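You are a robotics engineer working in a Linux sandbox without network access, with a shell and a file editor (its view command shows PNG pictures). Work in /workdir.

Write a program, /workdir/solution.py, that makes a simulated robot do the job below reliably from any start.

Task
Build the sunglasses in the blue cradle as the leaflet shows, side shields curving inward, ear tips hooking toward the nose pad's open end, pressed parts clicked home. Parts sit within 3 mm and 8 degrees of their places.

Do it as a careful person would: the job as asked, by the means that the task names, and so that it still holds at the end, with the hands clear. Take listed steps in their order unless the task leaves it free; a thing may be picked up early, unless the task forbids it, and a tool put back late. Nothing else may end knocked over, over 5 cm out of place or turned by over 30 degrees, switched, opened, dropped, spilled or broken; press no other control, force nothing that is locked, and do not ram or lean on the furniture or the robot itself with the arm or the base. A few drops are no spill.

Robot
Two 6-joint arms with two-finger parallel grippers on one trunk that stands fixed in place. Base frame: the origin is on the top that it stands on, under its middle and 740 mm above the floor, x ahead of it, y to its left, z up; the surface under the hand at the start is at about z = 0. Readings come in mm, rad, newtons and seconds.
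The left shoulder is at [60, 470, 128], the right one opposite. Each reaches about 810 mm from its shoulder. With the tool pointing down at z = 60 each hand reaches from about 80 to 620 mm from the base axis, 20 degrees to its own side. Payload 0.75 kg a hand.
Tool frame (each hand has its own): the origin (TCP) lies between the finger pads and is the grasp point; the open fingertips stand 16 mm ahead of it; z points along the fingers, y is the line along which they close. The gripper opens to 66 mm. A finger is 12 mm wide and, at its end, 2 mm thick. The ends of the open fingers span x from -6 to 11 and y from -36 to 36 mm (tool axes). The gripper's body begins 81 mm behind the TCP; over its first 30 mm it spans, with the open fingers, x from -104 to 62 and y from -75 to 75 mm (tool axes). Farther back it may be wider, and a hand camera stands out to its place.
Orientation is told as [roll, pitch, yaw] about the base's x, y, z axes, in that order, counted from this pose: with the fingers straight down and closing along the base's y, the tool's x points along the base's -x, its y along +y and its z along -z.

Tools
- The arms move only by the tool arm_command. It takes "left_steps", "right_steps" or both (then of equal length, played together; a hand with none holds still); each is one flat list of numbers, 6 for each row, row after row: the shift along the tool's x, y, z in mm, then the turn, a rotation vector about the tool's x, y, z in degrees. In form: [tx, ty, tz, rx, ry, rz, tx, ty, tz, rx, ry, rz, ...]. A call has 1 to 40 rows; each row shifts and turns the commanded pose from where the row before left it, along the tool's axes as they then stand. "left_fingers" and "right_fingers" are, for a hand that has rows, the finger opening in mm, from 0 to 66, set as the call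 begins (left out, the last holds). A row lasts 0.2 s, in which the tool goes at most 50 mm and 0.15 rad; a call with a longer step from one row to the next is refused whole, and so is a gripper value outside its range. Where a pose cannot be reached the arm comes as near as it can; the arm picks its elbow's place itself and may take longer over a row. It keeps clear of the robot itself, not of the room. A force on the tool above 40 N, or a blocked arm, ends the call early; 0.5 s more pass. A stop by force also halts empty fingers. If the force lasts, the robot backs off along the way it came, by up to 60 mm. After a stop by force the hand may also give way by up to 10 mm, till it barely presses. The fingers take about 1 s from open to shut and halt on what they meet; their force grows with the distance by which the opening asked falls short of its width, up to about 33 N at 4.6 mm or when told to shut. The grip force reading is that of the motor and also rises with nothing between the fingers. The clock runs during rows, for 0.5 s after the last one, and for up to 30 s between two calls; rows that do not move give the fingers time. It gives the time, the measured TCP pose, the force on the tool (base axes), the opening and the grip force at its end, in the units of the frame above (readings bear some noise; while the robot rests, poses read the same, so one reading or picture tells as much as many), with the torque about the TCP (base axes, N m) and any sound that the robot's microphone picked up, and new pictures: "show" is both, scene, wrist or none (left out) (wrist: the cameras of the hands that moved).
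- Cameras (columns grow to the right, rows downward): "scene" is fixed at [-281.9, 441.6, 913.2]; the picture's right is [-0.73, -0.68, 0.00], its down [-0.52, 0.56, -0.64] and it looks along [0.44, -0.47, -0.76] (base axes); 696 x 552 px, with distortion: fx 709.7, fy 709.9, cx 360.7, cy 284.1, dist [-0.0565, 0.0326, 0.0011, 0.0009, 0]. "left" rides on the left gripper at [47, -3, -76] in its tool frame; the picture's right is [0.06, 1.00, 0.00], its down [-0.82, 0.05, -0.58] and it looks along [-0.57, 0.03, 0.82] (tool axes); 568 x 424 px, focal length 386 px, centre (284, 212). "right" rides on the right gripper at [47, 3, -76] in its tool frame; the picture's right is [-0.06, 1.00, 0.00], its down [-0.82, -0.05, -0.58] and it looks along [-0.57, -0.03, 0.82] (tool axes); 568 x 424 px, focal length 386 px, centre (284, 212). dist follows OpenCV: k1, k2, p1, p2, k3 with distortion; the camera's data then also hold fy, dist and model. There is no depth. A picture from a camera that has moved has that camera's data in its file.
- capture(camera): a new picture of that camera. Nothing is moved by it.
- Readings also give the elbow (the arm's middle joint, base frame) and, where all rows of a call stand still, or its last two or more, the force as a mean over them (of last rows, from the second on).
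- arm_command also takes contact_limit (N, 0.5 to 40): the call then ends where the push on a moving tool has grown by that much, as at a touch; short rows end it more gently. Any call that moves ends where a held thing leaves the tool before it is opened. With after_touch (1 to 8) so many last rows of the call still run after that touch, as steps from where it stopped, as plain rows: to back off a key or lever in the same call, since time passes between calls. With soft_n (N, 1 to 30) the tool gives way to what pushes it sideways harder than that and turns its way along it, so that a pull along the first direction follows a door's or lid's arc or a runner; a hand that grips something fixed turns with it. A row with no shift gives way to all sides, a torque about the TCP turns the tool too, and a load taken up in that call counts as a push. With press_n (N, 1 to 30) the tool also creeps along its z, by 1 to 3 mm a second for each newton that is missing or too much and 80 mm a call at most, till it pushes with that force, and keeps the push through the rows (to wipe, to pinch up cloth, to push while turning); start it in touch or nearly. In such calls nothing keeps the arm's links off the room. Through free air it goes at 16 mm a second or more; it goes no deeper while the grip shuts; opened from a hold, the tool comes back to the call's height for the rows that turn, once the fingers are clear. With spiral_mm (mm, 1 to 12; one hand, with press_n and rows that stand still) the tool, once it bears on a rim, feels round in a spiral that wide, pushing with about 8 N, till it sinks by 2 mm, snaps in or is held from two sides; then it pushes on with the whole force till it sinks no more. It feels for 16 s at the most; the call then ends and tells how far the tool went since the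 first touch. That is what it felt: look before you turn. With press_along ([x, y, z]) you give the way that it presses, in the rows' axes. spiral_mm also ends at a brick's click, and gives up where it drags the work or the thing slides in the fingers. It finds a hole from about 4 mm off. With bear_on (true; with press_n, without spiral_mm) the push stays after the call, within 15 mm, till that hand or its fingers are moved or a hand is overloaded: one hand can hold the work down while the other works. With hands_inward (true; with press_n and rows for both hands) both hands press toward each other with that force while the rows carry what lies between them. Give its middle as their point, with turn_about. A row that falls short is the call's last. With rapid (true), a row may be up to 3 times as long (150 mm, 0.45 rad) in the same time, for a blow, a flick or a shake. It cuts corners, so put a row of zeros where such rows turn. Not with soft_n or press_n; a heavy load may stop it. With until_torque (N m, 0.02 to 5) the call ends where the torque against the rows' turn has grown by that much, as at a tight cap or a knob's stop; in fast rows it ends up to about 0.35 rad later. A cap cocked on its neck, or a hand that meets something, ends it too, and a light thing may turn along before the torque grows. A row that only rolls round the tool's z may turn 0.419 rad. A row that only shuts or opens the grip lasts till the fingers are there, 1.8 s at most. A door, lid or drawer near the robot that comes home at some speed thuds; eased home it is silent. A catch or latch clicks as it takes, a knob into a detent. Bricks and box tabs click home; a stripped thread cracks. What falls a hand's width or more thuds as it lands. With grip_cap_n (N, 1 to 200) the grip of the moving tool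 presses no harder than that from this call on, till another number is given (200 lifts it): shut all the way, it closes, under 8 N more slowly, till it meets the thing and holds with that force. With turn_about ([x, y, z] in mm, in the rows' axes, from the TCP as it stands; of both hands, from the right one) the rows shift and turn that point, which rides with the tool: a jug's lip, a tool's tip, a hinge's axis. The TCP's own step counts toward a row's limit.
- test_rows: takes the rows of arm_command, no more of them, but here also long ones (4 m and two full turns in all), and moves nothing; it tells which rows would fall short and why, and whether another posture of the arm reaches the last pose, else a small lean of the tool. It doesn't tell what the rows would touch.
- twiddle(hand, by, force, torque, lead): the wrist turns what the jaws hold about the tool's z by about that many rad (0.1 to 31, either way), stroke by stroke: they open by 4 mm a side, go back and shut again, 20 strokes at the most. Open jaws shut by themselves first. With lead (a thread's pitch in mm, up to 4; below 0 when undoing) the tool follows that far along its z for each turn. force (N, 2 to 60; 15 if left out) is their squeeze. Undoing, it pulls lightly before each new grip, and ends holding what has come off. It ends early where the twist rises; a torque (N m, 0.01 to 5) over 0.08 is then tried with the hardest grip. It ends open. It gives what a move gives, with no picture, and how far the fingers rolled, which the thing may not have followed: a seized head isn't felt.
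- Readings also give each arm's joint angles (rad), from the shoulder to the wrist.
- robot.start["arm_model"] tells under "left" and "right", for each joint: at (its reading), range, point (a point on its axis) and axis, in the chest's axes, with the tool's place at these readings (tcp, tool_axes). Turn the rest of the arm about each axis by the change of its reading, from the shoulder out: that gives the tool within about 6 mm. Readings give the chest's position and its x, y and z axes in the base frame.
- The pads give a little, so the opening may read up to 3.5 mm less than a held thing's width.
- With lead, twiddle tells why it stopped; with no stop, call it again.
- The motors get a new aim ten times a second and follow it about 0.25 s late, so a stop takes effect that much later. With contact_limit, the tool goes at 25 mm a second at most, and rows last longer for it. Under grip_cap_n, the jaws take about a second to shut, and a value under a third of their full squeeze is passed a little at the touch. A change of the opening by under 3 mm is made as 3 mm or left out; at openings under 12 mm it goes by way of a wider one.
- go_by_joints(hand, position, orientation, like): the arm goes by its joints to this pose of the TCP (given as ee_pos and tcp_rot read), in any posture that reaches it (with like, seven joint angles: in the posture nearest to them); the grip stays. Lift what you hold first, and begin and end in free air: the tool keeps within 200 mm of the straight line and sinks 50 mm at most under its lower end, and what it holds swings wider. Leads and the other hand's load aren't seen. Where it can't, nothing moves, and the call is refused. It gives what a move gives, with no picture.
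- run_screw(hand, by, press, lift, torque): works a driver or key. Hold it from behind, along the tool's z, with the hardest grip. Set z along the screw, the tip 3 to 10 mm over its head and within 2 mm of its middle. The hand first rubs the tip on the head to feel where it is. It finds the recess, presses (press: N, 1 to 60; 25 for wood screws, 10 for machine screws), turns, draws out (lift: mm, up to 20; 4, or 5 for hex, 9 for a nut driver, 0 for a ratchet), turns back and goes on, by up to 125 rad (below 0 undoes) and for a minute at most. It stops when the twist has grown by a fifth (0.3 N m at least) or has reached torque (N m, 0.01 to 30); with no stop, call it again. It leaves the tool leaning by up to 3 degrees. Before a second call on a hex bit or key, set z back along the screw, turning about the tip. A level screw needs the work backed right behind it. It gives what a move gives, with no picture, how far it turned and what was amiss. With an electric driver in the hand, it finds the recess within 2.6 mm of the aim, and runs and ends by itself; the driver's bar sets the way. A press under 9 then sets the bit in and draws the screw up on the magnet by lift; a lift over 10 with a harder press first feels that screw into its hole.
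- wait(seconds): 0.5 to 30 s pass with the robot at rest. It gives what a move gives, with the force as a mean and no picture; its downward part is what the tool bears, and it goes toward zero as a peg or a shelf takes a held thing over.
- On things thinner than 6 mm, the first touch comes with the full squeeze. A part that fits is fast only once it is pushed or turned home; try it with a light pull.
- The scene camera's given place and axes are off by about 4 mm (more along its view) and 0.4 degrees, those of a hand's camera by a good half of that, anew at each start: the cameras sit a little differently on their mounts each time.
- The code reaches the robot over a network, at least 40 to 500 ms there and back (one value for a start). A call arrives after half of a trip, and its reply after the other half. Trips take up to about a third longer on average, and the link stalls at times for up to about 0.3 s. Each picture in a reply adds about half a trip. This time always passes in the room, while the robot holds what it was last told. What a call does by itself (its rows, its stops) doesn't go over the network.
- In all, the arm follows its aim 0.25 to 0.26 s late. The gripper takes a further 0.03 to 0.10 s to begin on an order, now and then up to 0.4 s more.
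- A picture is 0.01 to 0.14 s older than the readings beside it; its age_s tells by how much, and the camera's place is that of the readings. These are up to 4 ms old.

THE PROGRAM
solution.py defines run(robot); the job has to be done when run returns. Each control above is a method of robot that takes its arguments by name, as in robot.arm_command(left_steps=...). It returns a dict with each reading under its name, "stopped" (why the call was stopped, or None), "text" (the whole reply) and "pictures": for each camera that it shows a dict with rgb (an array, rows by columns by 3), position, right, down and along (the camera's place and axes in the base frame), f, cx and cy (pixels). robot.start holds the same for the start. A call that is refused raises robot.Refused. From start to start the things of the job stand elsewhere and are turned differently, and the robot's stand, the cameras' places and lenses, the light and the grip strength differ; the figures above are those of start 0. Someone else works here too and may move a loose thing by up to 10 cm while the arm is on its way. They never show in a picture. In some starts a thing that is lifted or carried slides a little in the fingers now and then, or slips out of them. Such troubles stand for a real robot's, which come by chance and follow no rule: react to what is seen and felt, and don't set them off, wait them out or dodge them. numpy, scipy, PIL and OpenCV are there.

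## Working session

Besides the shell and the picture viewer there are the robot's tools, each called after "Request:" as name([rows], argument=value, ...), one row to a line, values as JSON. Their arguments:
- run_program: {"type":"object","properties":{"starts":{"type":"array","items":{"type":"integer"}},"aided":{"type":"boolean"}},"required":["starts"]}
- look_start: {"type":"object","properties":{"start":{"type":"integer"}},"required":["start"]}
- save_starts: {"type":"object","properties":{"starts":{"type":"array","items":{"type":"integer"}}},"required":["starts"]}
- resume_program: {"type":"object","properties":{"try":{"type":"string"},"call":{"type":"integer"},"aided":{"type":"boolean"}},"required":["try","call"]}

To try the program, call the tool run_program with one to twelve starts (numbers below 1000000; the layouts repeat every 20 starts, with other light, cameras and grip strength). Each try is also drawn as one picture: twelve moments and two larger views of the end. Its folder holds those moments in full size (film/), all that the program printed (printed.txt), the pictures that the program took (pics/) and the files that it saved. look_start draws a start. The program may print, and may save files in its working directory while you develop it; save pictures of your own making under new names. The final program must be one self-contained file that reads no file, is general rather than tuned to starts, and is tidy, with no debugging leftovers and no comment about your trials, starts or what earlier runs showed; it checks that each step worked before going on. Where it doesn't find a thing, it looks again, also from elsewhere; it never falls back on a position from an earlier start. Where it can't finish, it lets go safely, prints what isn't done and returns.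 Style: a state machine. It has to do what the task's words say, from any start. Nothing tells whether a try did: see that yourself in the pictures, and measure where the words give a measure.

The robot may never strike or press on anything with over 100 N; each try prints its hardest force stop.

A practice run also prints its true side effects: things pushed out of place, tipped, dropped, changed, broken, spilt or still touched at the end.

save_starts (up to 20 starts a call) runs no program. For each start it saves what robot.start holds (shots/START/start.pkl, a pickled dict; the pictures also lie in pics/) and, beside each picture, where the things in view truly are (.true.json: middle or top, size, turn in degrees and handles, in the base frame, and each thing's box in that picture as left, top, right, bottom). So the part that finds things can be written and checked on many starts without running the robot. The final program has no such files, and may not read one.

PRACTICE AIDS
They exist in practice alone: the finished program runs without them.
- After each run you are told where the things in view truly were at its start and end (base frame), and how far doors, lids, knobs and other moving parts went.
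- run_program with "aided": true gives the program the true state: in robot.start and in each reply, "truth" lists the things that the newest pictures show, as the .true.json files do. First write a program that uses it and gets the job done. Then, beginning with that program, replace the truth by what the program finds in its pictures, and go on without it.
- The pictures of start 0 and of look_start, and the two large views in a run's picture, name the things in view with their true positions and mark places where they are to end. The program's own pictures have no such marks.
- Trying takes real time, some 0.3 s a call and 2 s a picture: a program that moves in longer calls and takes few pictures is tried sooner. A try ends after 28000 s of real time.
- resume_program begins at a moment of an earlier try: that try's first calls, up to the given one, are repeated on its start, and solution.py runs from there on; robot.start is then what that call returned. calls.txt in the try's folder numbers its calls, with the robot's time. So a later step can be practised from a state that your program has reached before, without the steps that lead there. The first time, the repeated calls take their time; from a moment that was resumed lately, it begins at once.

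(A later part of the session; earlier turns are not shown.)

View /tmp/a.png

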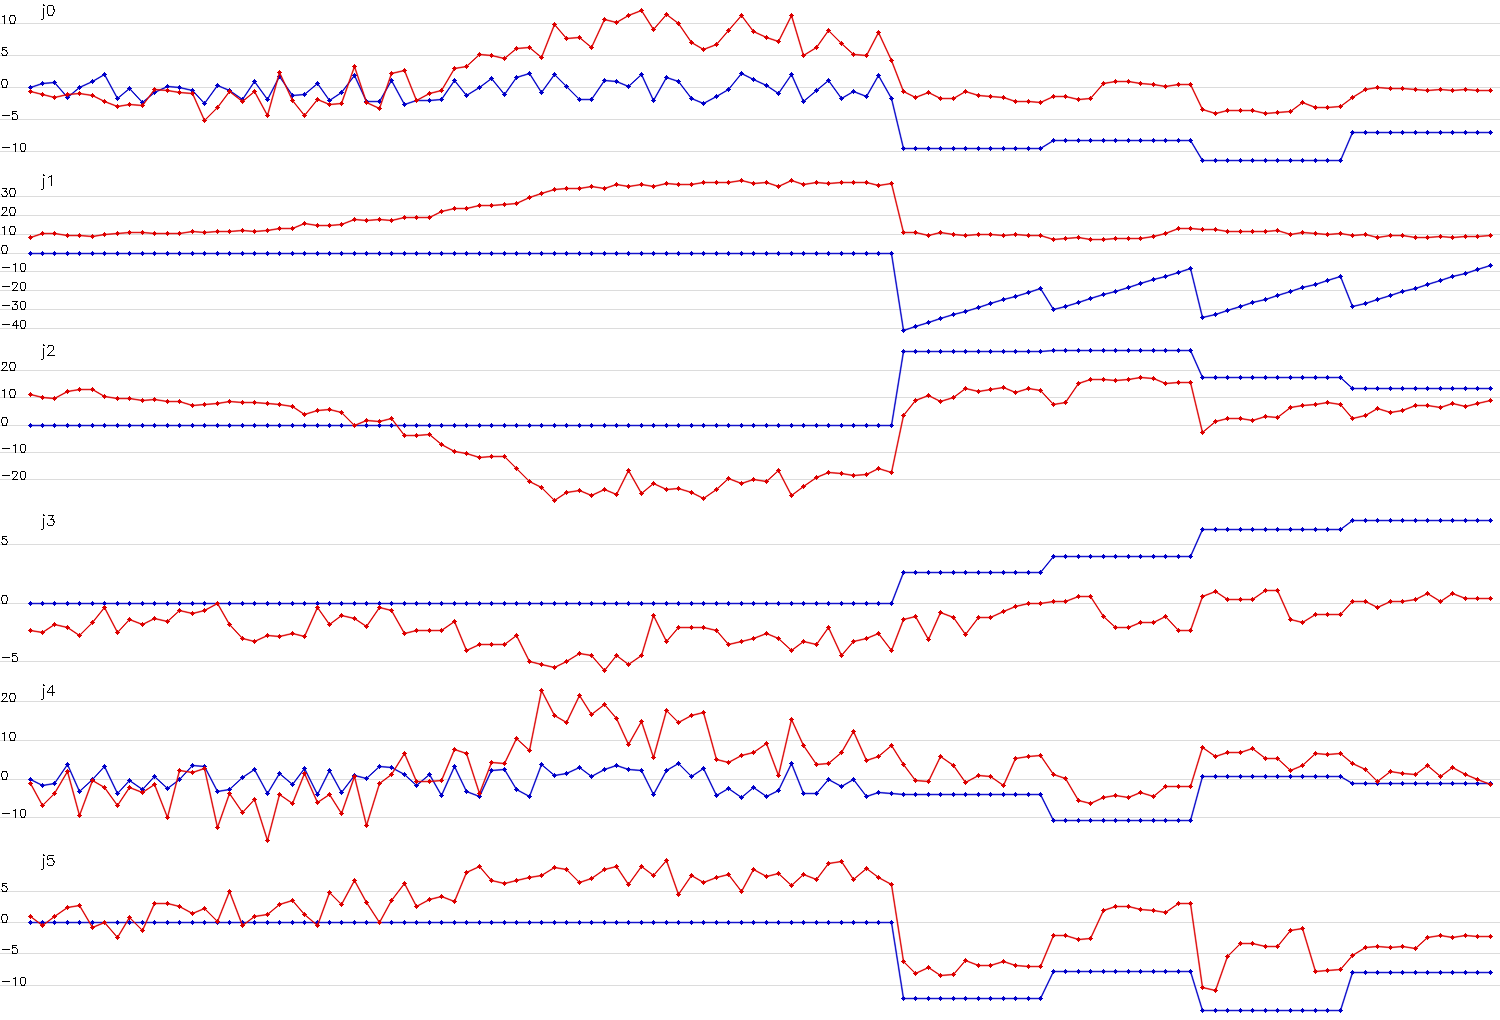

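```bash
cd /workdir && wc -l src/* dev/*.py && cat mk.sh && cat src/a_geometry.py src/d_arm.py
```

```text
   415 src/a_geometry.py
   339 src/b_vision.py
   309 src/c_fit.py
   151 src/d_arm.py
   365 src/e_plan.py
   382 src/f_job.py
    72 dev/ba.py
    22 dev/col.py
    18 dev/crop.py
    29 dev/e1.py
    15 dev/e10.py
    17 dev/e2.py
    12 dev/e3.py
    45 dev/e4.py
    22 dev/e5.py
    32 dev/e6.py
    26 dev/e7.py
    12 dev/e8.py
     7 dev/e9.py
   161 dev/eng0.py
   105 dev/exp_base.py
    50 dev/fing.py
    22 dev/grid.py
    41 dev/lib.py
    64 dev/lib0.py
    12 dev/mk_loose.py
    16 dev/mont.py
    81 dev/par0.py
    13 dev/plot.py
    24 dev/t_board.py
     5 dev/t_cal.py
    22 dev/t_find.py
    14 dev/t_fr.py
    14 dev/t_n.py
    31 dev/t_plan.py
    23 dev/t_rec.py
    22 dev/t_stiff.py
    98 dev/trace.py
    14 dev/x1.py
    33 dev/x2.py
    19 dev/x3.py
  3174 total
cd /workdir; cat src/[a-f]_*.py dev/trace.py $1 > solution.py; python3 -m py_compile solution.py
"""Builds the sunglasses in the blue cradle.

Every thing is a small set of convex solids. The hand cameras track the edges of these
solids, which calibrates the arms and locates board, frame and parts. A state machine
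then takes each part of the leaflet through find, pick, carry, fit and check.
Lengths are in mm and angles in rad; poses are 4 x 4 matrices.
"""
import contextlib
import functools
import itertools
from dataclasses import dataclass

import cv2
import numpy as np
from scipy.spatial import ConvexHull

X, Y, Z = np.eye(3)
IDENTITY = np.eye(4)
DEG = np.pi / 180


# ---------------------------------------------------------------- poses

def pose(rotation=None, position=(0, 0, 0)):
    m = np.eye(4)
    m[:3, 3] = position
    if rotation is not None:
        m[:3, :3] = rotation
    return m


def shift(*position):
    return pose(position=np.ravel(position))


def turn(vector):
    return cv2.Rodrigues(np.asarray(vector, float))[0]


def turn_vector(rotation):
    return cv2.Rodrigues(np.ascontiguousarray(rotation))[0].ravel()


def turn_between(a, b):
    """The smallest rotation that takes direction a to direction b."""
    axis = np.cross(a, b)
    if np.linalg.norm(axis) < 1e-6:
        axis = np.cross(a, X if abs(a[0]) < 0.9 else Y)
    return turn(unit(axis) * angle(a, b))


def inverse(m):
    return pose(m[:3, :3].T, -m[:3, :3].T @ m[:3, 3])


def apply(m, points):
    return np.asarray(points, float) @ m[:3, :3].T + m[:3, 3]


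def from_twist(v):
    return pose(turn(v[3:]), v[:3])


def to_twist(m):
    return np.r_[m[:3, 3], turn_vector(m[:3, :3])]


def turned_about(point, vector):
    return shift(point) @ pose(turn(vector)) @ shift(-np.asarray(point, float))


def blend(a, b, share):
    return a @ from_twist(share * to_twist(inverse(a) @ b))


def unit(v):
    return np.asarray(v, float) / np.linalg.norm(v)


def angle(a, b):
    return np.arccos(np.clip(unit(a) @ unit(b), -1, 1))


def size(v):
    return float(np.linalg.norm(v))


# ---------------------------------------------------------------- shapes

COLOURS = dict(
    white=(225, 222, 220), cradle=(60, 85, 125), mat=(170, 170, 172), wood=(175, 125, 75),
    table=(160, 105, 62), black=(30, 30, 32), robot=(48, 48, 52), red=(205, 55, 55),
    blue=(45, 85, 175), green=(60, 160, 80), yellow=(190, 160, 35), orange=(200, 95, 30),
    brown=(75, 48, 30), rim=(215, 180, 135))
MATERIALS = list(COLOURS)
PALETTE = np.array(list(COLOURS.values()), float)


def rectangle(x0, x1, y0, y1, z):
    return np.array([[x0, y0, z], [x1, y0, z], [x1, y1, z], [x0, y1, z]], float)


def centred(half_x, half_y, z, x=0, y=0):
    return rectangle(x - half_x, x + half_x, y - half_y, y + half_y, z)


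def upright(x, y0, y1, z0, z1):
    return np.array([[x, y0, z0], [x, y1, z0], [x, y1, z1], [x, y0, z1]], float)


def loft(first, second, material, edges='fsj'):
    """A convex solid between two outlines; edges names those that show: of the first
    outline, of the second, and those that join the two."""
    return np.vstack([first, second]), material, edges


def box(x0, x1, y0, y1, z0, z1, material, edges='fsj'):
    return loft(rectangle(x0, x1, y0, y1, z0), rectangle(x0, x1, y0, y1, z1), material, edges)


def tube(outer0, outer1, inner0, inner1, material):
    def wall(outer, inner, k):
        return np.array([outer[k], outer[k - 1], inner[k - 1], inner[k]])
    return [loft(wall(outer0, inner0, k), wall(outer1, inner1, k), material) for k in range(4)]


def ring(y, profile, material, count=28):
    r, z = np.array(profile, float).T
    cuts = [np.c_[r * np.cos(a), y + r * np.sin(a), z] for a in np.linspace(0, 2 * np.pi, count + 1)]
    return [loft(a, b, material, 'j') for a, b in zip(cuts, cuts[1:])]


def disc(x, y, radius, z0, z1, material, edges='fs', count=40):
    a = np.arange(count) * 2 * np.pi / count
    rims = [np.c_[x + radius * np.cos(a), y + radius * np.sin(a), np.full(count, z)] for z in (z0, z1)]
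    return loft(*rims, material, edges)


def faces(points):
    """The planes of a convex hull, as rows of outward normal and offset."""
    return np.unique(ConvexHull(points).equations.round(5), axis=0)


def distinct(directions):
    """The three axes, and those of the directions that differ from all before them."""
    kept = np.eye(3)
    for direction in directions:
        if np.abs(kept @ direction).max() < np.cos(0.15):
            kept = np.vstack([kept, direction])
    return kept


class Shape:
    """Convex solids, with their face planes and with samples along their visible edges."""

    def __init__(self, solids, spacing=1.5):
        self.corners = [corners for corners, _, _ in solids]
        self.materials = [MATERIALS.index(material) for _, material, _ in solids]
        self.material, self.vertices = solids[0][1], np.vstack(self.corners)
        self.centres = np.array([c.mean(0) for c in self.corners])
        self.radii = np.array([np.linalg.norm(c - c.mean(0), axis=1).max() for c in self.corners])
        self.planes = [faces(c) for c in self.corners]
        self.starts = np.cumsum([0] + [len(c) for c in self.corners[:-1]])
        self.middle = (self.vertices.min(0) + self.vertices.max(0)) / 2
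        self.radius = np.linalg.norm(self.vertices - self.middle, axis=1).max()
        samples = [np.zeros((0, 6))]
        for corners, _, edges in solids:
            n = len(corners) // 2
            pairs = dict(f=[(k, (k + 1) % n) for k in range(n)],
                         s=[(n + k, n + (k + 1) % n) for k in range(n)],
                         j=[(k, n + k) for k in range(n)])
            for i, j in itertools.chain(*(pairs[kind] for kind in edges)):
                run = corners[j] - corners[i]
                if size(run) > 0.8:
                    count = int(np.clip(round(size(run) / spacing), 1, 120))
                    shares = (np.arange(count)[:, None] + 0.5) / count
                    samples.append(np.c_[corners[i] + shares * run, np.tile(unit(run), (count, 1))])
        self.points, self.tangents = np.hsplit(np.vstack(samples), 2)

    def weight(self):
        """The centre of gravity."""
        return np.average(self.centres, axis=0, weights=[ConvexHull(c).volume for c in self.corners])

    def resting_faces(self):
        """The outward normals of the sides on which the shape lies without tipping."""
        planes, stable = faces(self.vertices), []
        for normal, offset in zip(planes[:, :3], planes[:, 3]):
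            height = -(normal @ self.weight + offset)
            slant = np.sqrt(np.maximum(1 - (planes[:, :3] @ normal) ** 2, 0))
            others = slant > 0.03
            inside = -(planes[others, :3] @ (self.weight + height * normal) + planes[others, 3]) / slant[others]
            if inside.min() > 0.15 * height and all(angle(normal, known) > 0.2 for known in stable):
                stable.append(normal)
        return stable

    def falls_back(self, face, down):
        """Whether the shape, let go with this direction down, surely settles on that face."""
        beyond = turn_vector(turn_between(face, down))
        beyond *= 1 + 10 * DEG / max(size(beyond), 1e-6)
        heights = [((self.vertices - self.weight) @ turn(share * beyond) @ face).max() for share in (0, 0.5, 0.9, 1)]
        return bool((np.diff(heights) >= 0).all())

    def axes(self):
        """The directions of its faces."""
        return distinct(np.vstack(self.planes)[:, :3])

    def runs(self):
        """The directions of the edges that join the outlines of its first solids."""
        return distinct([unit(run) for c in self.corners[:2] for run in c[len(c) // 2:] - c[:len(c) // 2]])

    def spans(self, placed, axes):
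        """Where each solid begins and ends along each axis."""
        along = apply(placed, self.vertices) @ axes.T
        return np.minimum.reduceat(along, self.starts), np.maximum.reduceat(along, self.starts)


def gap_between(movers, scene, enough=30.0):
    """A lower bound on the distance between two lists of (shape, pose); below 0 where they overlap."""
    for (first, here), (second, there) in itertools.product(movers, scene):
        if size(apply(here, first.middle) - apply(there, second.middle)) - first.radius - second.radius < enough:
            crossed = np.cross((first.runs @ here[:3, :3].T)[:, None], there[:3, :3].T).reshape(-1, 3)
            axes = np.vstack([first.axes @ here[:3, :3].T, second.axes @ there[:3, :3].T,
                              crossed / np.maximum(np.linalg.norm(crossed, axis=1, keepdims=True), 1e-3)])
            (low, high), (other_low, other_high) = first.spans(here, axes), second.spans(there, axes)
            enough = min(enough, np.maximum(low[:, None] - other_high, other_low - high[:, None]).max(2).min())
    return enough


def bottom(shape, placed):
    return apply(placed, shape.vertices)[:, 2].min()


def lying(shape, face, yaw, middle, floor):
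    """The pose of a shape that lies on one of its sides."""
    placed = pose(turn(yaw * Z) @ turn_between(face, -Z), middle) @ shift(-shape.middle)
    return shift(0, 0, floor - bottom(shape, placed)) @ placed


# The board's and the frame's origin is on the table, under the middle of the frame.
BOARD_TOP = 9.0
BOARD_X, BOARD_Y = (-120, 80), (-250, 250)
RIM_Y, SOCKET_X, SOCKET_Y, STUD_X = 34.0, 4.0, 66.0, 7.5
HOLDER_X, HOLDER_Y, PEG_Y, PEDESTAL_X, PEDESTAL_Y = 35.0, 135.0, 205.0, -75.0, 130.0


def holder_solids():
    """What stands on the board's mat: the cradle and the holders of the parts."""
    solids = [box(-37.3, 37.3, -82.3, 82.3, BOARD_TOP, 17, 'cradle'),
              box(-108, -64.2, -17, 17, BOARD_TOP, 14.3, 'wood'),
              box(-80, -76, -2, 2, 14.3, 19.5, 'wood', '')]
    for s in (-1, 1):
        solids += [box(u * 27.2, u * 35, s * 22, s * 46, 17, 21, 'cradle', '') for u in (-1, 1)]
        solids += [box(-8, 16, s * 72.7, s * 80, 17, 21, 'cradle', ''),
                   disc(PEDESTAL_X, s * PEDESTAL_Y, 13, BOARD_TOP, 21, 'mat', '', 12),
                   loft(*(centred(11.8, 11.8, z, HOLDER_X, s * PEG_Y) for z in (BOARD_TOP, 14.7)), 'wood'),
                   loft(*(centred(2.8, 1.3, z, HOLDER_X, s * PEG_Y) for z in (14.7, 25)), 'wood', '')]
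        solids += tube(*(centred(a, b, z, HOLDER_X, s * HOLDER_Y)
                         for a, b in ((15, 11), (7.7, 4.1)) for z in (BOARD_TOP, 33)), 'wood')
    return solids


def board_shape():
    return Shape([box(*BOARD_X, *BOARD_Y, 0, 7.9, 'wood', ''), box(*BOARD_X, *BOARD_Y, 7.9, 8, 'rim', 's'),
                  box(-115, 75, -245, 245, 8, BOARD_TOP, 'mat', ''), *holder_solids()], 2.5)


def frame_shape():
    solids = [box(2, 13, -12, 12, 17, 23.3, 'white'),
              loft(centred(2.4, 2.4, 23.3, STUD_X), centred(2.4, 2.4, 27.2, STUD_X), 'white'),
              loft(centred(2.4, 2.4, 27.2, STUD_X), centred(1.8, 1.8, 29.7, STUD_X), 'white', 's')]
    for s in (-1, 1):
        def cut(a, b, z):
            return centred(a, b, z, SOCKET_X, s * 66.15)
        solids += ring(s * RIM_Y, [(18.75, 17), (21.45, 17), (21.45, 20.3), (18.75, 20.3)], 'white')
        solids += ring(s * RIM_Y, [(21.45, 17), (26.5, 17), (26.5, 23.5), (22.8, 23.5), (21.45, 21.2)], 'white')
        solids += tube(cut(9.05, 5.7, 17), cut(9.05, 5.7, 28.2), cut(4.2, 2.25, 17), cut(4.2, 2.25, 28.2), 'white')
        solids += tube(cut(9.05, 5.7, 28.2), cut(9.05, 5.7, 30), cut(4.2, 2.25, 28.2), cut(5.2, 3.2, 30), 'white')
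        solids += [box(-4, 12, s * 56, s * 61, 17, 21, 'white', '')]
    return Shape(solids, 2.0)


# A part's origin is the middle of its lower end, and its axes are those of its place.
def lens_shape():
    return Shape([disc(0, 0, 21, 0, 4, 'brown')])


def nose_shape():
    solids = tube(*(centred(half, half, z) for half in (6.05, 2.9) for z in (0, 7)), 'orange')
    solids += [loft(centred(6.05, 6.05, 7), centred(6.05, 6.05, 11), 'orange')]
    solids += [loft(upright(-6, s * 2.2, s * 6, 1.1, 11), upright(-23.4, s * 8, s * 11, 1.1, 11), 'orange', 'sj')
               for s in (-1, 1)]
    return Shape(solids, 1.0)


def temple_shape(colour):
    return Shape([loft(centred(4, 2, 0), centred(4, 2, 10), colour),
                  loft(centred(5.8, 2.25, 10), centred(5.8, 2.25, 76.5), colour),
                  loft(centred(5.8, 2.25, 76.5), centred(4.1, 1.65, 85.5), colour, 'sj'),
                  loft(centred(3.05, 1.4, 85.5), centred(3.05, 1.4, 100), colour, 'j'),
                  loft(centred(3.05, 1.4, 100), centred(2.4, 1.0, 101), colour, 's')])


def shield_shape():
    solids = tube(*(centred(a, b, z) for a, b in ((9.25, 5.55), (6.9, 3.35)) for z in (0, 22)), 'black')
    for s in (-1, 1):
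        root, bend, end = (upright(s * 9.25, -1.45, 1.45, 0, 21.9), upright(s * 17, 2, 4.9, 0, 18.85),
                           upright(s * 24.5, 9.5, 12.3, 0, 8.8))
        solids += [loft(root, bend, 'black', 'j'), loft(bend, end, 'black', 'sj')]
    return Shape(solids)


def tip_shape(colour):
    cuts = [centred(6.45, 4.5, 0), centred(6.45, 4.5, 15), rectangle(-6.7, 4.7, -3.9, 3.9, 26),
            rectangle(-12.5, -1.8, -3.3, 3.3, 37), rectangle(-23, -15.3, -2.7, 2.7, 48)]
    return Shape([loft(a, b, colour) for a, b in zip(cuts, cuts[1:])])


FINGERTIP = np.array([3.4, 0, 15.7])        # middle of the line between the tips, tool frame


def finger_shape(side):
    def cut(back, thickness):
        return rectangle(-1.55 - 0.355 * back, 8.4 + 0.21 * back, side * (0.098 * back - 0.1),
                         side * thickness, FINGERTIP[2] - back)
    a = np.arange(8) * np.pi / 4
    bulge = [np.c_[21 + 10 * np.cos(a), np.full(8, side * y), 10 * np.sin(a) - 53] for y in (6.5, 27)]
    return Shape([loft(cut(0, 1.55), cut(35, 15.7), 'robot', 'fj'), loft(cut(35, 15.7), cut(55, 26), 'robot', ''),
                  loft(cut(55, 26), cut(76, 28), 'robot', ''), loft(*bulge, 'robot', ''),
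                  box(-18, 24, side * 7, side * 28, -82, -58, 'robot', '')], 1.0)


BOARD, HOLDERS, FRAME = board_shape(), Shape(holder_solids()), frame_shape()
TABLE = Shape([box(-150, 800, -700, 700, -30, 0, 'table', '')])
LEAFLET = Shape([loft(centred(96, 210, 0), centred(1, 210, 265, x=38), 'white')], 6.0)
STANDS = Shape([disc(0, 0, 54, 0, 62, 'robot', '', 12), disc(0, 0, 29, 62, 700, 'robot', '', 12),
                *(disc(60, y, radius, 0, top, 'robot', '', 16)
                  for y in (-470, 470) for radius, top in ((114, 18), (76, 170)))])
FINGERS = {side: finger_shape(side) for side in (-1, 1)}
GRIPPER = Shape([box(-22, 24, -75, 75, -108, -81, 'robot'), box(-48, 26, -28, 28, -215, -108, 'robot'),
                 box(24, 62, -12, 12, -94, -66, 'robot'), box(-106, -48, -24, 24, -152, -102, 'robot')], 8.0)
LINK = Shape([box(-28, 28, -28, 28, -300, 20, 'robot', '')])


def fingers_at(tool, gap):
    return [(FINGERS[side], tool @ shift(0, side * gap / 2, 0)) for side in (-1, 1)]


# ---------------------------------------------------------------- arm geometry

UPPER_ARM, FOREARM, HAND_LENGTH = np.array([59.55, 0, 300]), 300.0, 199.7
JOINT_LOW = np.array([-2.9, -1.0, 0.33, -2.9, 0.25, -2.9])
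JOINT_HIGH = np.array([2.9, 1.17, 2.9, 2.9, 2.15, 2.9])
JOINT_FRICTION = np.array([0.0015, 0.008, 0.005, 0.002, 0.003, 0.001])    # rad that a joint trails
JOINT_STIFFNESS = 1000 * np.array([340, 340, 340, 100, 100, 100])       # N mm / rad
TOOL_DOWN = np.diag([-1.0, 1.0, -1.0])


def tool_rotation(yaw, pitch=0.0):
    return turn(yaw * Z) @ turn(pitch * Y) @ TOOL_DOWN


def forward(side, q):
    """Tool pose from joint angles; side is 1 for the left arm and -1 for the right."""
    upper = turn(q[0] * Z) @ turn(q[1] * Y)
    fore = upper @ turn(q[2] * Y)
    tool = fore @ turn(q[3] * Z) @ turn(q[4] * Y) @ turn(q[5] * Z)
    return pose(tool, shoulder(side) + upper @ UPPER_ARM + FOREARM * fore[:, 2] + HAND_LENGTH * tool[:, 2])


def backward(side, tool):
    """Joint angles for a tool pose; beyond its reach the arm comes out straight."""
    wrist = tool[:3, 3] - HAND_LENGTH * tool[:3, 2] - shoulder(side)
    upper, lean = size(UPPER_ARM), np.arctan2(UPPER_ARM[0], UPPER_ARM[2])
    bend = np.arccos(np.clip((wrist @ wrist - upper ** 2 - FOREARM ** 2) / (2 * upper * FOREARM), -1, 1))
    waist = np.arctan2(wrist[1], wrist[0])
    lift = (np.arctan2(size(wrist[:2]), wrist[2]) - lean
            - np.arctan2(FOREARM * np.sin(bend), upper + FOREARM * np.cos(bend)))
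    m = (turn(waist * Z) @ turn((lift + bend + lean) * Y)).T @ tool[:3, :3]
    return np.array([waist, lift, bend + lean, np.arctan2(m[1, 2], m[0, 2]),
                     np.arccos(np.clip(m[2, 2], -1, 1)), np.arctan2(m[2, 1], -m[2, 0])])


def to_spare(joints):
    """How far the joints are from their nearest limit."""
    return np.minimum(joints - JOINT_LOW, JOINT_HIGH - joints).min()


def hand_at(side, tool):
    """The gripper's body and the forearm."""
    q = backward(side, tool)
    wrist = pose(turn(q[0] * Z) @ turn((q[1] + q[2]) * Y), apply(tool, -HAND_LENGTH * Z))
    return [(GRIPPER, tool), (LINK, wrist)]


def shoulder(side):
    return np.array([60.0, 470.0 * side, 128.0])


def camera_mount(side):
    along = unit([-0.5742, 0.0343 * side, 0.818])
    down = unit(np.cross(along, [0.06 * side, 1, 0]))
    return pose(np.c_[np.cross(down, along), down, along], (47.15, -2.75 * side, -76.35))


MOUNTS = {side: camera_mount(side) for side in (-1, 1)}


def looking_at(target, distance, yaw, pitch):
    """The tool pose from which a hand camera has a point in the middle of its picture."""
    mount = MOUNTS[1] @ shift(0, 0, distance)
    return pose(tool_rotation(yaw, pitch), target) @ shift(-mount[:3, 3] * (1, 0, 1))


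# ---------------------------------------------------------------- arms

TOUCH = 9.0         # N: a load that counts as having met something


class Trouble(Exception):
    """A step did not work; the state machine recovers and tries again."""


class Arm:
    """One arm: its readings, the pose last commanded, and moves to true poses."""

    def __init__(self, robot, name, calibration):
        self.robot, self.name, self.calibration = robot, name, calibration
        self.side = 1 if name == 'left' else -1
        self.clicks, self.opening, self.adrift, self.seated = 0, None, True, False
        self.take(robot.start)
        self.aim = self.reading

    def take(self, reply):
        roll, pitch, yaw = reply[self.name + '_tcp_rot']
        rotation = turn(yaw * Z) @ turn(pitch * Y) @ turn(roll * X) @ TOOL_DOWN
        self.reading = pose(rotation, reply[self.name + '_ee_pos'])
        self.gap = reply[self.name + '_finger_gap']
        self.force = np.array(reply[self.name + '_force'], float)
        heard = [line for line in reply['text'].splitlines() if line.startswith('heard')]
        self.clicks += any('snap' in line or 'click' in line for line in heard)
        self.reply = reply

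    def tool(self):
        return self.calibration.tool(self.side, self.reading)

    def error(self, tool, point=FINGERTIP):
        return apply(tool, point) - apply(self.tool(), point)

    def call(self, control, **arguments):
        try:
            self.take(getattr(self.robot, control)(**arguments))
        except self.robot.Refused as refusal:
            raise Trouble(f'a move was refused: {refusal}') from refusal
        if self.reply['stopped'] or 'as far as the arm can' in self.reply['text']:
            self.aim, self.adrift = self.reading, True
            raise Trouble(f'a move ended early: {self.reply["stopped"] or "out of reach"}')

    def anchor(self):
        """Rows count from the commanded pose, which is only roughly known at the start and after
        a stop. In free air, a move to where it is thought to be sets it exactly."""
        m = self.aim[:3, :3] @ TOOL_DOWN
        angles = np.arctan2(m[2, 1], m[2, 2]), -np.arcsin(m[2, 0]), np.arctan2(m[1, 0], m[0, 0])
        with contextlib.suppress(self.robot.Refused):
            self.take(self.robot.go_by_joints(hand=self.name, position=self.aim[:3, 3].tolist(),
                                              orientation=np.array(angles).tolist(),
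                                              like=np.array(self.reply[self.name + '_joint angles']).tolist()))
            self.adrift = bool(self.reply['stopped'])

    def send(self, aims, **options):
        """Plays one row for each commanded pose."""
        for first in range(0, len(aims), 40):
            batch = aims[first:first + 40]
            rows = [to_twist(inverse(a) @ b) / [1, 1, 1, DEG, DEG, DEG] for a, b in zip([self.aim, *batch], batch)]
            self.call('arm_command', **{self.name + '_steps': np.round(rows, 5).ravel().tolist()}, **options)
            self.aim = batch[-1]

    def go(self, aim):
        """Commands a pose, along a straight line."""
        move = to_twist(inverse(self.aim) @ aim)
        count = int(max(size(move[:3]) / 6, size(move[3:]) / 0.05)) + 1
        self.send([blend(self.aim, aim, (k + 1) / count) for k in range(count)])

    def follow(self, postures):
        """Goes by the joints through the postures, with a short rest at each."""
        joints, aims = backward(self.side, self.aim), []
        for posture in postures:
            posture = posture + JOINT_FRICTION * np.tanh((posture - joints) / 0.02)
            aims += between(self.side, joints, posture) + [forward(self.side, posture)]
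            joints = posture
        self.send(aims)

    def grip(self, opening, squeeze=200):
        if opening != self.opening:
            rows = 3 + int(abs(self.gap - opening) / 14) + 4 * (opening == 0)
            self.opening = opening
            self.send([self.aim] * rows, grip_cap_n=squeeze, **{self.name + '_fingers': float(opening)})

    def picture(self):
        self.send([self.aim], show='wrist')
        return Picture(self.reply['pictures'][self.name], self.side, self.reading, self.gap)

    def righted(self, aim, tool, point):
        """A commanded pose, turned about a point of the tool by what the true pose lacks."""
        missing = turn_vector(tool[:3, :3] @ self.tool()[:3, :3].T)
        gain = np.interp(size(missing), [0.4 * DEG, 1.5 * DEG], [0, 0.9])
        return turned_about(apply(aim, point), gain * missing) @ aim

    def reach(self, tool, point=FINGERTIP):
        """One straight move that takes out what is missing to a true pose."""
        self.go(shift(self.error(tool, point)) @ self.righted(self.aim, tool, point))

    def sinking(self, point):
        """How far a point of the tool sinks for each rad of each joint."""
        joints = backward(self.side, self.reading)
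        heights = [apply(forward(self.side, joints + step), point)[2] for step in 1e-4 * np.eye(6)]
        return (apply(self.reading, point)[2] - np.array(heights)) / 1e-4

    def lower(self, tool, point=FINGERTIP, way=-Z, stride=7.0, press=TOUCH, within=0.0):
        """Brings a point of the tool down to its true place, in steps that all go one way, since the
        joints stick when they turn back. Ends early at a click or at a touch; within so many mm of
        the place it first presses. Takes the load off again, and gives the distance that is left.

        The joints are springs. Against a stop they are bent in the one way that pushes straight
        down, or the hand would drift sideways by millimetres and take the work along."""
        free, blocked, moving, clicks = self.aim, 0.0, True, self.clicks
        for _ in range(120):
            error, sinking = self.error(tool, point), self.sinking(point)
            stiffness, ahead = 1 / (sinking @ (sinking / JOINT_STIFFNESS)), error @ way
            load = blocked * stiffness
            if ahead < 0.5 or self.clicks > clicks or load > (press if ahead < within else TOUCH) or self.force[2] > 36:
                break
            step = np.clip(0.5 * ahead, 0.8, stride) if load < 4 else min(3 / stiffness, 2.0)
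            if moving:
                free = shift(0.7 * (error - ahead * way)) @ (self.righted(free, tool, point) if stride > 3 else free)
            wanted = blocked + step * (load >= 4)
            free = shift((step - wanted + blocked) * way) @ free
            self.go(forward(self.side, backward(self.side, free) + wanted * stiffness * sinking / JOINT_STIFFNESS))
            made = ahead - self.error(tool, point) @ way
            moving = made > 0.4 * step or self.force[2] < 6
            blocked = max(blocked + step - made, 0.0) * (self.force[2] >= 6) * (0.75 if made > 0.7 * step else 1)
            free = shift((wanted - blocked) * way) @ free
        if blocked > 0.5:
            self.go(free)
        return self.error(tool, point) @ way

    def rise(self, height, careful=12.0):
        """Goes straight up, in small steps for the first so many mm."""
        top = shift(0, 0, height) @ self.tool()
        turned = self.calibration.joints(self.side, top) - backward(self.side, self.reading)
        self.go(forward(self.side, backward(self.side, self.aim) + 2 * JOINT_FRICTION * np.tanh(turned / 0.01)))
        for _ in range(30):
            error = self.error(top)
            if error[2] < 2.5:
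                break
            self.go(shift(*(0.7 * error[:2]), min(error[2] + 1, 4 if height - error[2] < careful else 14)) @ self.aim)


def between(side, start, end):
    """Tool poses a row apart, on the straight way between two postures."""
    move = to_twist(inverse(forward(side, start)) @ forward(side, end))
    count = int(max(size(move[:3]) / 28, np.abs(end - start).max() / 0.09, size(move[3:]) / 0.1)) + 1
    return [forward(side, start + (end - start) * (k + 1) / count) for k in range(count)]
```

```bash
cd /workdir && cat src/e_plan.py
```

```text
# ---------------------------------------------------------------- the parts of the leaflet

@dataclass
class Pinch:
    """Two faces by which a part can be held: the middle between them, the line along which the fingers
    close, the width, and how far the fingertips may reach past the middle, the best first. Only a firm
    pinch is good enough for fitting the part; the others serve to move it or to turn it over."""
    middle: tuple
    axis: np.ndarray
    width: float
    depths: tuple
    cost: float = 0.0
    firm: bool = True


@dataclass(eq=False)
class Grasp:
    pinch: Pinch
    hand: np.ndarray            # the tool's pose in the part
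    cost: float = 0.0


@dataclass(eq=False)
class Kind:
    """A kind of part. It meets its mate lead mm above its place, and is seated by 'grip' (pressed
    while held), by 'fingertips' (let go, then pressed from above) or by its own 'weight'."""
    shape: Shape
    pinches: list
    lead: float
    seated_by: str
    symmetries: tuple = (IDENTITY,)
    squeeze: float = 200
    let_go: float = 0.0         # height above its place at which the fingers open

    def grasps(self):
        grasps = []
        for pinch, sense, swing in itertools.product(self.pinches, (1, -1), np.arange(0, 360, 10) * DEG):
            closing, along = sense * pinch.axis, turn(swing * pinch.axis) @ (X if pinch.axis[2] else -Z)
            for rank, depth in enumerate(pinch.depths):
                hand = pose(np.c_[np.cross(closing, along), closing, along], pinch.middle + depth * along)
                hand = hand @ shift(-FINGERTIP)
                if gap_between([(GRIPPER, hand), *fingers_at(hand, pinch.width + 1)], [(self.shape, IDENTITY)], 1) > 0:
                    grasps.append(Grasp(pinch, hand, pinch.cost + 0.7 * rank))
        return grasps


@dataclass(eq=False)
class Part:
    name: str
    kind: Kind
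    place: np.ndarray           # where it belongs, in the frame
    store: np.ndarray = None    # where the board has a holder for it
    mate: 'Part' = None         # the temple that it goes on
    carrier: object = None      # gives the pose of what it rides on; None while it is not found
    local: np.ndarray = None
    clicked: bool = False
    done: bool = False
    troubles: int = 0

    @property
    def placed(self):
        return self.carrier() @ self.local

    def ride(self, carrier, placed):
        self.carrier, self.local = carrier, inverse(carrier()) @ placed


HALF_TURN = pose(turn(np.pi * Z))


def leaflet_parts():
    """The parts in the leaflet's order. The nose pad's legs and the tips' hooks point along -x."""
    lens = Kind(lens_shape(), [Pinch((0, 0, 2), turn(k * np.pi / 4 * Z) @ X, 42, (1.7, 0.8)) for k in range(4)],
                3.0, 'fingertips', let_go=3.0,
                symmetries=tuple(turned_about(2 * Z, flip * X) @ pose(turn(k * np.pi / 2 * Z))
                                 for flip in (0, np.pi) for k in range(4)))
    nose = Kind(nose_shape(), [Pinch((0, 0, 6.5), Y, 12.1, (2.5, 1)), Pinch((3, 0, 6.5), Y, 12.1, (2.5, 1), 0.6),
                               Pinch((-19.5, 0, 6.5), Y, 22, (2.5, 1), 2, False),
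                               Pinch((0, 0, 5.5), Z, 11, (3, 1.5), 1, False)], 5.7, 'fingertips', squeeze=8)
    shield = Kind(shield_shape(), [Pinch((0, 0, 15), Y, 11.1, (5, 2, -2)),
                                   Pinch((0, 10.9, 4.4), X, 49, (5, 3, 1), 1, False),
                                   Pinch((0, -3.5, 11), X, 18.5, (1.5, 0), 3, False),
                                   Pinch((0, 0, 11), Z, 22, (2, 0), 1, False)], 91.0, 'weight')
    parts = [Part(f'{name} lens', lens, shift(0, side * RIM_Y, 21), shift(PEDESTAL_X, side * PEDESTAL_Y, 21))
             for name, side in (('left', 1), ('right', -1))]
    parts.append(Part('nose pad', nose, shift(STUD_X, 0, 24)))
    temples, shields, tips = [], [], []
    for name, side, colour, tip_colour in (('left', 1, 'red', 'yellow'), ('right', -1, 'blue', 'green')):
        def at(height):
            return shift(SOCKET_X, side * SOCKET_Y, height)
        temple = Kind(temple_shape(colour), [Pinch((0, 0, 42), X, 11.8, (6, 2)), Pinch((0, 0, 42), Y, 4.6, (6, 3), 1)],
                      10.0, 'grip', (IDENTITY, HALF_TURN))
        tip = Kind(tip_shape(tip_colour), [Pinch((0, 0, 10), Y, 9, (3, 1)), Pinch((0, 0, 8), X, 12.9, (3, 1), 1)],
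                   14.5, 'grip')
        temples.append(Part(f'{colour} temple', temple, at(20), shift(HOLDER_X, -side * HOLDER_Y, BOARD_TOP)))
        shields.append(Part(f'{name} shield', shield, at(30) @ (HALF_TURN if side > 0 else IDENTITY), mate=temples[-1]))
        tips.append(Part(f'{tip_colour} ear tip', tip, at(106.5), shift(HOLDER_X, side * PEG_Y, 15), temples[-1]))
    return parts + temples + shields + tips


# ---------------------------------------------------------------- the room, and plans in it

CLEAR = 22.0        # mm kept from all things on the way between two places
STEEPEST = 53 * DEG
REGRIP = 12.0       # what setting a part down and gripping it anew counts for among the costs


def way_in(tool):
    """The most nearly downward direction that keeps a thing between the open fingers."""
    return unit(tool[2, 1] * tool[:3, 1] - Z)


@dataclass
class Plan:
    """How to take a part from one pose to another: to its place, or to where it can be gripped anew."""
    arm: Arm
    grasp: Grasp
    target: np.ndarray
    cost: float
    symmetry: np.ndarray = None     # how the part is turned in its place
    settled: np.ndarray = None      # how it comes to lie, if it is set down
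    effort: float = 0.0             # what it will then still cost


class World:
    """Where things are, and what the arms can do among them."""

    def __init__(self, robot):
        self.calibration = Calibration()
        self.board, self.frame = self.calibration.board, self.calibration.frame
        self.arms = [Arm(robot, name, self.calibration) for name in ('left', 'right')]
        self.parts = leaflet_parts()
        for part in self.parts:
            if part.store is not None:
                part.carrier, part.local = self.board, part.store
        self.furniture = [(TABLE, IDENTITY), (STANDS, IDENTITY)]
        self.board_found = False

    def held(self, arm):
        return [(part.kind.shape, part.local) for part in self.parts if part.carrier == arm.tool]

    def around(self, arm, without=None):
        """Everything but the board, the frame, and this arm with what it holds."""
        other = self.arms[arm is self.arms[0]]
        return [*self.furniture, *hand_at(other.side, other.tool()), *fingers_at(other.tool(), other.gap),
                *((part.kind.shape, part.placed) for part in self.parts
                  if part.carrier not in (None, arm.tool) and part is not without)]

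    def scene(self, arm, without=None):
        return [(BOARD, self.board()), (FRAME, self.frame())] * self.board_found + self.around(arm, without)

    def take_in(self, picture):
        arm = self.arms[picture.side < 0]
        self.calibration.see_board(picture, seen_from(self.board(), self.around(arm)), self.held(arm))
        return picture

    def look(self, arm):
        return self.take_in(arm.picture())

    def view(self, picture, without=None):
        arm, camera = self.arms[picture.side < 0], self.board() @ picture.camera
        fingers = fingers_at(camera @ inverse(self.calibration.mount(arm.side)), picture.gap)
        held = [(part.kind.shape, part.placed) for part in self.parts if part.carrier == arm.tool and part is not without]
        return View(picture, camera, self.scene(arm, without) + fingers + held)

    def floors(self, point):
        """The heights on which a thing with its middle at a point may lie."""
        fixed = [(BOARD, self.board()), (FRAME, self.frame()), (TABLE, IDENTITY)]
        rays = np.array([Z, Z + 0.024 * X, Z - 0.024 * X, Z + 0.024 * Y, Z - 0.024 * Y])
        heights = np.maximum(500 - cast(seen_from(pose(TOOL_DOWN, (*point[:2], 500)), fixed), rays)[0], 0)
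        return sorted({3 * round(height / 3) for height in heights if height < max(point[2], heights.min() + 1)})

    def strain(self, arm, tool):
        """The cost of a tool pose to an arm; infinite where it is out of reach."""
        joints = self.calibration.joints(arm.side, tool)
        spare = to_spare(joints)
        if spare < 0.04:
            return np.inf
        return 0.08 / spare + (size(tool[:2, 3] - shoulder(arm.side)[:2]) / 500) ** 3 + 0.1 * joints[5] ** 2

    def room(self, arm, tool, opening, scene, held=(), enough=CLEAR + 3):
        """The gap that a hand leaves to a scene. The gripper's body is known less well than its fingers."""
        tips = gap_between(fingers_at(tool, opening) + seen_from(inverse(tool), held), scene, enough)
        return gap_between(hand_at(arm.side, tool), scene, tips + 5) - 5

    def headroom(self, arm, tool, opening, scene, held=(), way=-Z):
        """How far back along its way in a hand is clear of all things; None if it cannot get there."""
        for height in range(30, 170, 10):
            raised = shift(-height * way) @ tool
            if np.isinf(self.strain(arm, raised)):
                break
            if self.room(arm, raised, opening, scene, held) >= CLEAR:
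                return height
        return None

    def access(self, arm, part, placed, grasp):
        """The cost of coming to a part, or leaving it, with open fingers, and the best opening for that."""
        tool, scene = placed @ grasp.hand, self.scene(arm, part)
        best, way = (np.inf, None), way_in(tool)
        if self.room(arm, tool, grasp.pinch.width, scene, enough=2) < 0.7:
            return best
        scene.append((part.kind.shape, placed))
        for slack in (16, 11, 7, 5):
            opening, least = min(grasp.pinch.width + slack, 66), 6.0
            for height in (0, 8, 20, 40, 70):
                wanted = min(1 + height / 12, 3)
                least = min(least, self.room(arm, shift(-height * way) @ tool, opening, scene, enough=6) + 1 - wanted)
                if least < 0.7:
                    break
            if least >= 0.7 and 3 / least < best[0]:
                best = 3 / least, opening
            if least > (slack - 5) / 2 - 2:
                break
        return best if best[1] and self.headroom(arm, tool, best[1], scene, way=way) else (np.inf, None)

    def cheapest(self, part, placed, plans, then=lambda plan: True):
        """The best of some plans that leaves room for the hand. placed is None for a part that is held."""
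        best, picks = None, {}
        for plan in sorted(plans, key=lambda plan: plan.cost):
            if plan.cost == np.inf or best and plan.cost > best.cost - 2:
                break
            key = plan.arm, plan.grasp
            if key not in picks:
                picks[key] = 1 if placed is None else self.access(plan.arm, part, placed, plan.grasp)[0]
            if np.isfinite(picks[key]):
                plan.cost += picks[key] + self.access(plan.arm, part, plan.target, plan.grasp)[0]
                if plan.cost < (best.cost if best else np.inf) and then(plan):
                    best = plan
        return best

    def picks(self, part, placed):
        """The arms and grasps that can reach a part at a pose, with their costs."""
        leaning = [(grasp, grasp.cost + tilt_cost(-placed[2, :3], grasp, 0.7)) for grasp in part.kind.grasps]
        picks = [(arm, grasp, cost + self.strain(arm, placed @ grasp.hand))
                 for grasp, cost in leaning if cost < np.inf for arm in self.arms]
        return [pick for pick in picks if pick[2] < np.inf]

    def plan_fitting(self, part, placed, picks):
        """The best plan that takes a part straight to its place."""
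        plans, kind = [], part.kind
        for (arm, grasp, cost), symmetry in itertools.product(picks, kind.symmetries):
            target = self.frame() @ shift(0, 0, kind.let_go) @ part.place @ symmetry
            cost += 1.5 * tilt_cost(-target[2, :3], grasp) + 3 * (symmetry is not kind.symmetries[0])
            if cost < np.inf and grasp.pinch.firm:
                cost += max(self.strain(arm, shift(0, 0, up) @ target @ grasp.hand) for up in (0, kind.lead + 40))
                plans.append(Plan(arm, grasp, target, cost, symmetry))
        return self.cheapest(part, placed, plans)

    def free_spots(self, part):
        """A few points of the mat, well apart, with the most room for a part and the fingers."""
        probe = Shape([disc(0, 0, 1, 1, 80, 'mat', '', 4)])
        scene = [(HOLDERS, self.board()), *(thing for thing in self.around(self.arms[0], part) if thing[0] is not TABLE)]
        margin = min(part.kind.shape.radius, 30)
        grid = itertools.product(np.arange(BOARD_X[0] + margin + 5, BOARD_X[1] - margin, 10), range(-210, 211, 10))
        points = [apply(self.board(), (x, y, BOARD_TOP)) for x, y in grid]
        spots = []
        for room, point in best_of([(gap_between([(probe, shift(p))], scene, 45), p) for p in points], len(points)):
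            if room > margin + 4 and all(size(point - other) > 70 for _, other in spots):
                spots.append((room, point))
        return spots[:6]

    def plan_resting(self, part, placed, picks):
        """The best plan that sets a part down where, and how, it is easier to take on from."""
        shape, plans, spots = part.kind.shape, [], self.free_spots(part)
        least, onward = efforts(part.kind)
        sides = [(face, effort) for face, effort in zip(shape.resting_faces, least) if effort < np.inf]
        for (arm, grasp, cost), (face, effort) in itertools.product(picks, sides):
            down, trouble = stance(shape, face, grasp)
            for (room, spot), yaw in itertools.product(spots * bool(trouble < np.inf), np.arange(0, 360, 30) * DEG):
                settled = lying(shape, face, yaw, spot, spot[2])
                target = settled @ turned_about(shape.middle, turn_vector(turn_between(down, face)))
                target = shift(0, 0, spot[2] - bottom(shape, target)) @ target
                total = (cost + trouble + effort + 30 / room + self.strain(arm, target @ grasp.hand)
                         + size(spot[:2] - (self.frame() @ part.place)[:2, 3]) / 300)
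                plans.append(Plan(arm, grasp, target, total, settled=settled, effort=effort))
        outcomes = {}

        def leads_on(plan):
            key = plan.settled.tobytes()
            if key not in outcomes:
                picks = self.picks(part, plan.settled)
                if plan.effort < REGRIP:
                    outcomes[key] = self.plan_fitting(part, plan.settled, picks)
                else:
                    outcomes[key] = any(self.access(arm, part, plan.settled, grasp)[1] for arm, grasp, cost in picks
                                        if cost + onward[grasp] < plan.effort + 4)
            return outcomes[key]
        return self.cheapest(part, placed, plans, leads_on)

    def plan(self, part, placed, picks):
        return self.plan_fitting(part, placed, picks) or self.plan_resting(part, placed, picks)

    def lookouts(self, point):
        """An arm and the tool poses from which its camera sees a point freely, from several sides."""
        def poses(arm):
            scene, radial = self.scene(arm), np.arctan2(*(point - shoulder(arm.side))[1::-1])
            for azimuth, pitch in ((60, 12), (-35, 0), (125, 0), (-110, 0), (15, 30), (90, 28), (-70, 28)):
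                for distance in (230, 280, 340):
                    tool = looking_at(point, distance, radial + azimuth * arm.side * DEG, pitch * DEG)
                    camera = tool @ MOUNTS[arm.side]
                    if (self.strain(arm, tool) < np.inf and self.room(arm, tool, 66, scene) >= CLEAR
                            and cast(seen_from(camera, scene), Z[None])[0][0] > distance - 25):
                        yield tool
                        break
        choices = [(arm, list(poses(arm))) for arm in self.arms]
        return max(choices, key=lambda choice: min(len(choice[1]), 3) + choice[0].side * point[1] / 1000)

    def park(self, arms):
        for arm in arms:
            parked = pose(tool_rotation(0), (260, 400 * arm.side, 230))
            if size(arm.error(parked)) > 40:
                self.travel(arm, parked)

    def travel(self, arm, tool):
        """Takes a hand to a pose by a way that is clear of all things."""
        scene, held, opening = self.scene(arm), self.held(arm), arm.gap
        ends = [arm.tool(), tool]
        margin = min(CLEAR, *(self.room(arm, end, opening, scene, held) for end in ends)) - 3
        random, level = np.random.default_rng(0), max(end[2, 3] for end in ends)
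        for attempt in range(150):
            lift, stray = 25 * (attempt % 8), 8 * (attempt // 8)
            vias = [shift(*random.normal(0, stray, 2), level + lift - end[2, 3]) @ end for end in ends] * (attempt > 0)
            postures = [self.calibration.joints(arm.side, via) for via in (ends[0], *vias, tool)]
            steps = (step for a, b in zip(postures, postures[1:]) for step in between(arm.side, a, b))
            if min(map(to_spare, postures[1:])) > 0.02 and all(
                    self.room(arm, self.calibration.tool(arm.side, step), opening, scene, held) >= margin for step in steps):
                arm.follow(postures[1:])
                if arm.adrift and self.room(arm, tool, opening, scene, held, 60) > 50:
                    arm.anchor()
                return
        raise Trouble('there is no clear way for the hand')


def tilt_cost(down, grasp, sideways=0.3):
    """The cost of the tool's lean when this direction of the part is down."""
    lean = angle(down, grasp.hand[:3, 2])
    return (lean / 0.6) ** 2 if lean < STEEPEST and abs(down @ grasp.hand[:3, 1]) < sideways else np.inf


def stance(shape, face, grasp):
    """The best way to let a part go so that it settles on a face: its direction that is down, and the cost."""
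    ways = [(face, np.inf)]
    for lean in np.array([0, 12, -12, 24, -24]) * DEG:
        down = turn(lean * grasp.hand[:3, 1]) @ face
        if tilt_cost(down, grasp) < np.inf and shape.falls_back(face, down):
            ways.append((down, tilt_cost(down, grasp) + (lean / 0.3) ** 2))
    return min(ways, key=lambda way: way[1])


@functools.cache
def efforts(kind):
    """The least cost of taking a part to its place, regrips included: from each face that it rests on,
    and from each grasp."""
    sides, grasps = kind.shape.resting_faces, kind.grasps
    lift = np.array([[grasp.cost + tilt_cost(face, grasp, 0.7) for grasp in grasps] for face in sides])
    rest = np.array([[stance(kind.shape, face, grasp)[1] for grasp in grasps] for face in sides])
    onward = np.array([min(tilt_cost(-symmetry[2, :3], grasp) for symmetry in kind.symmetries)
                       if grasp.pinch.firm else np.inf for grasp in grasps])
    for _ in range(3):
        effort = (lift + onward).min(1)
        onward = np.minimum(onward, REGRIP + (rest + effort[:, None]).min(0))
    return effort, dict(zip(grasps, onward))
```

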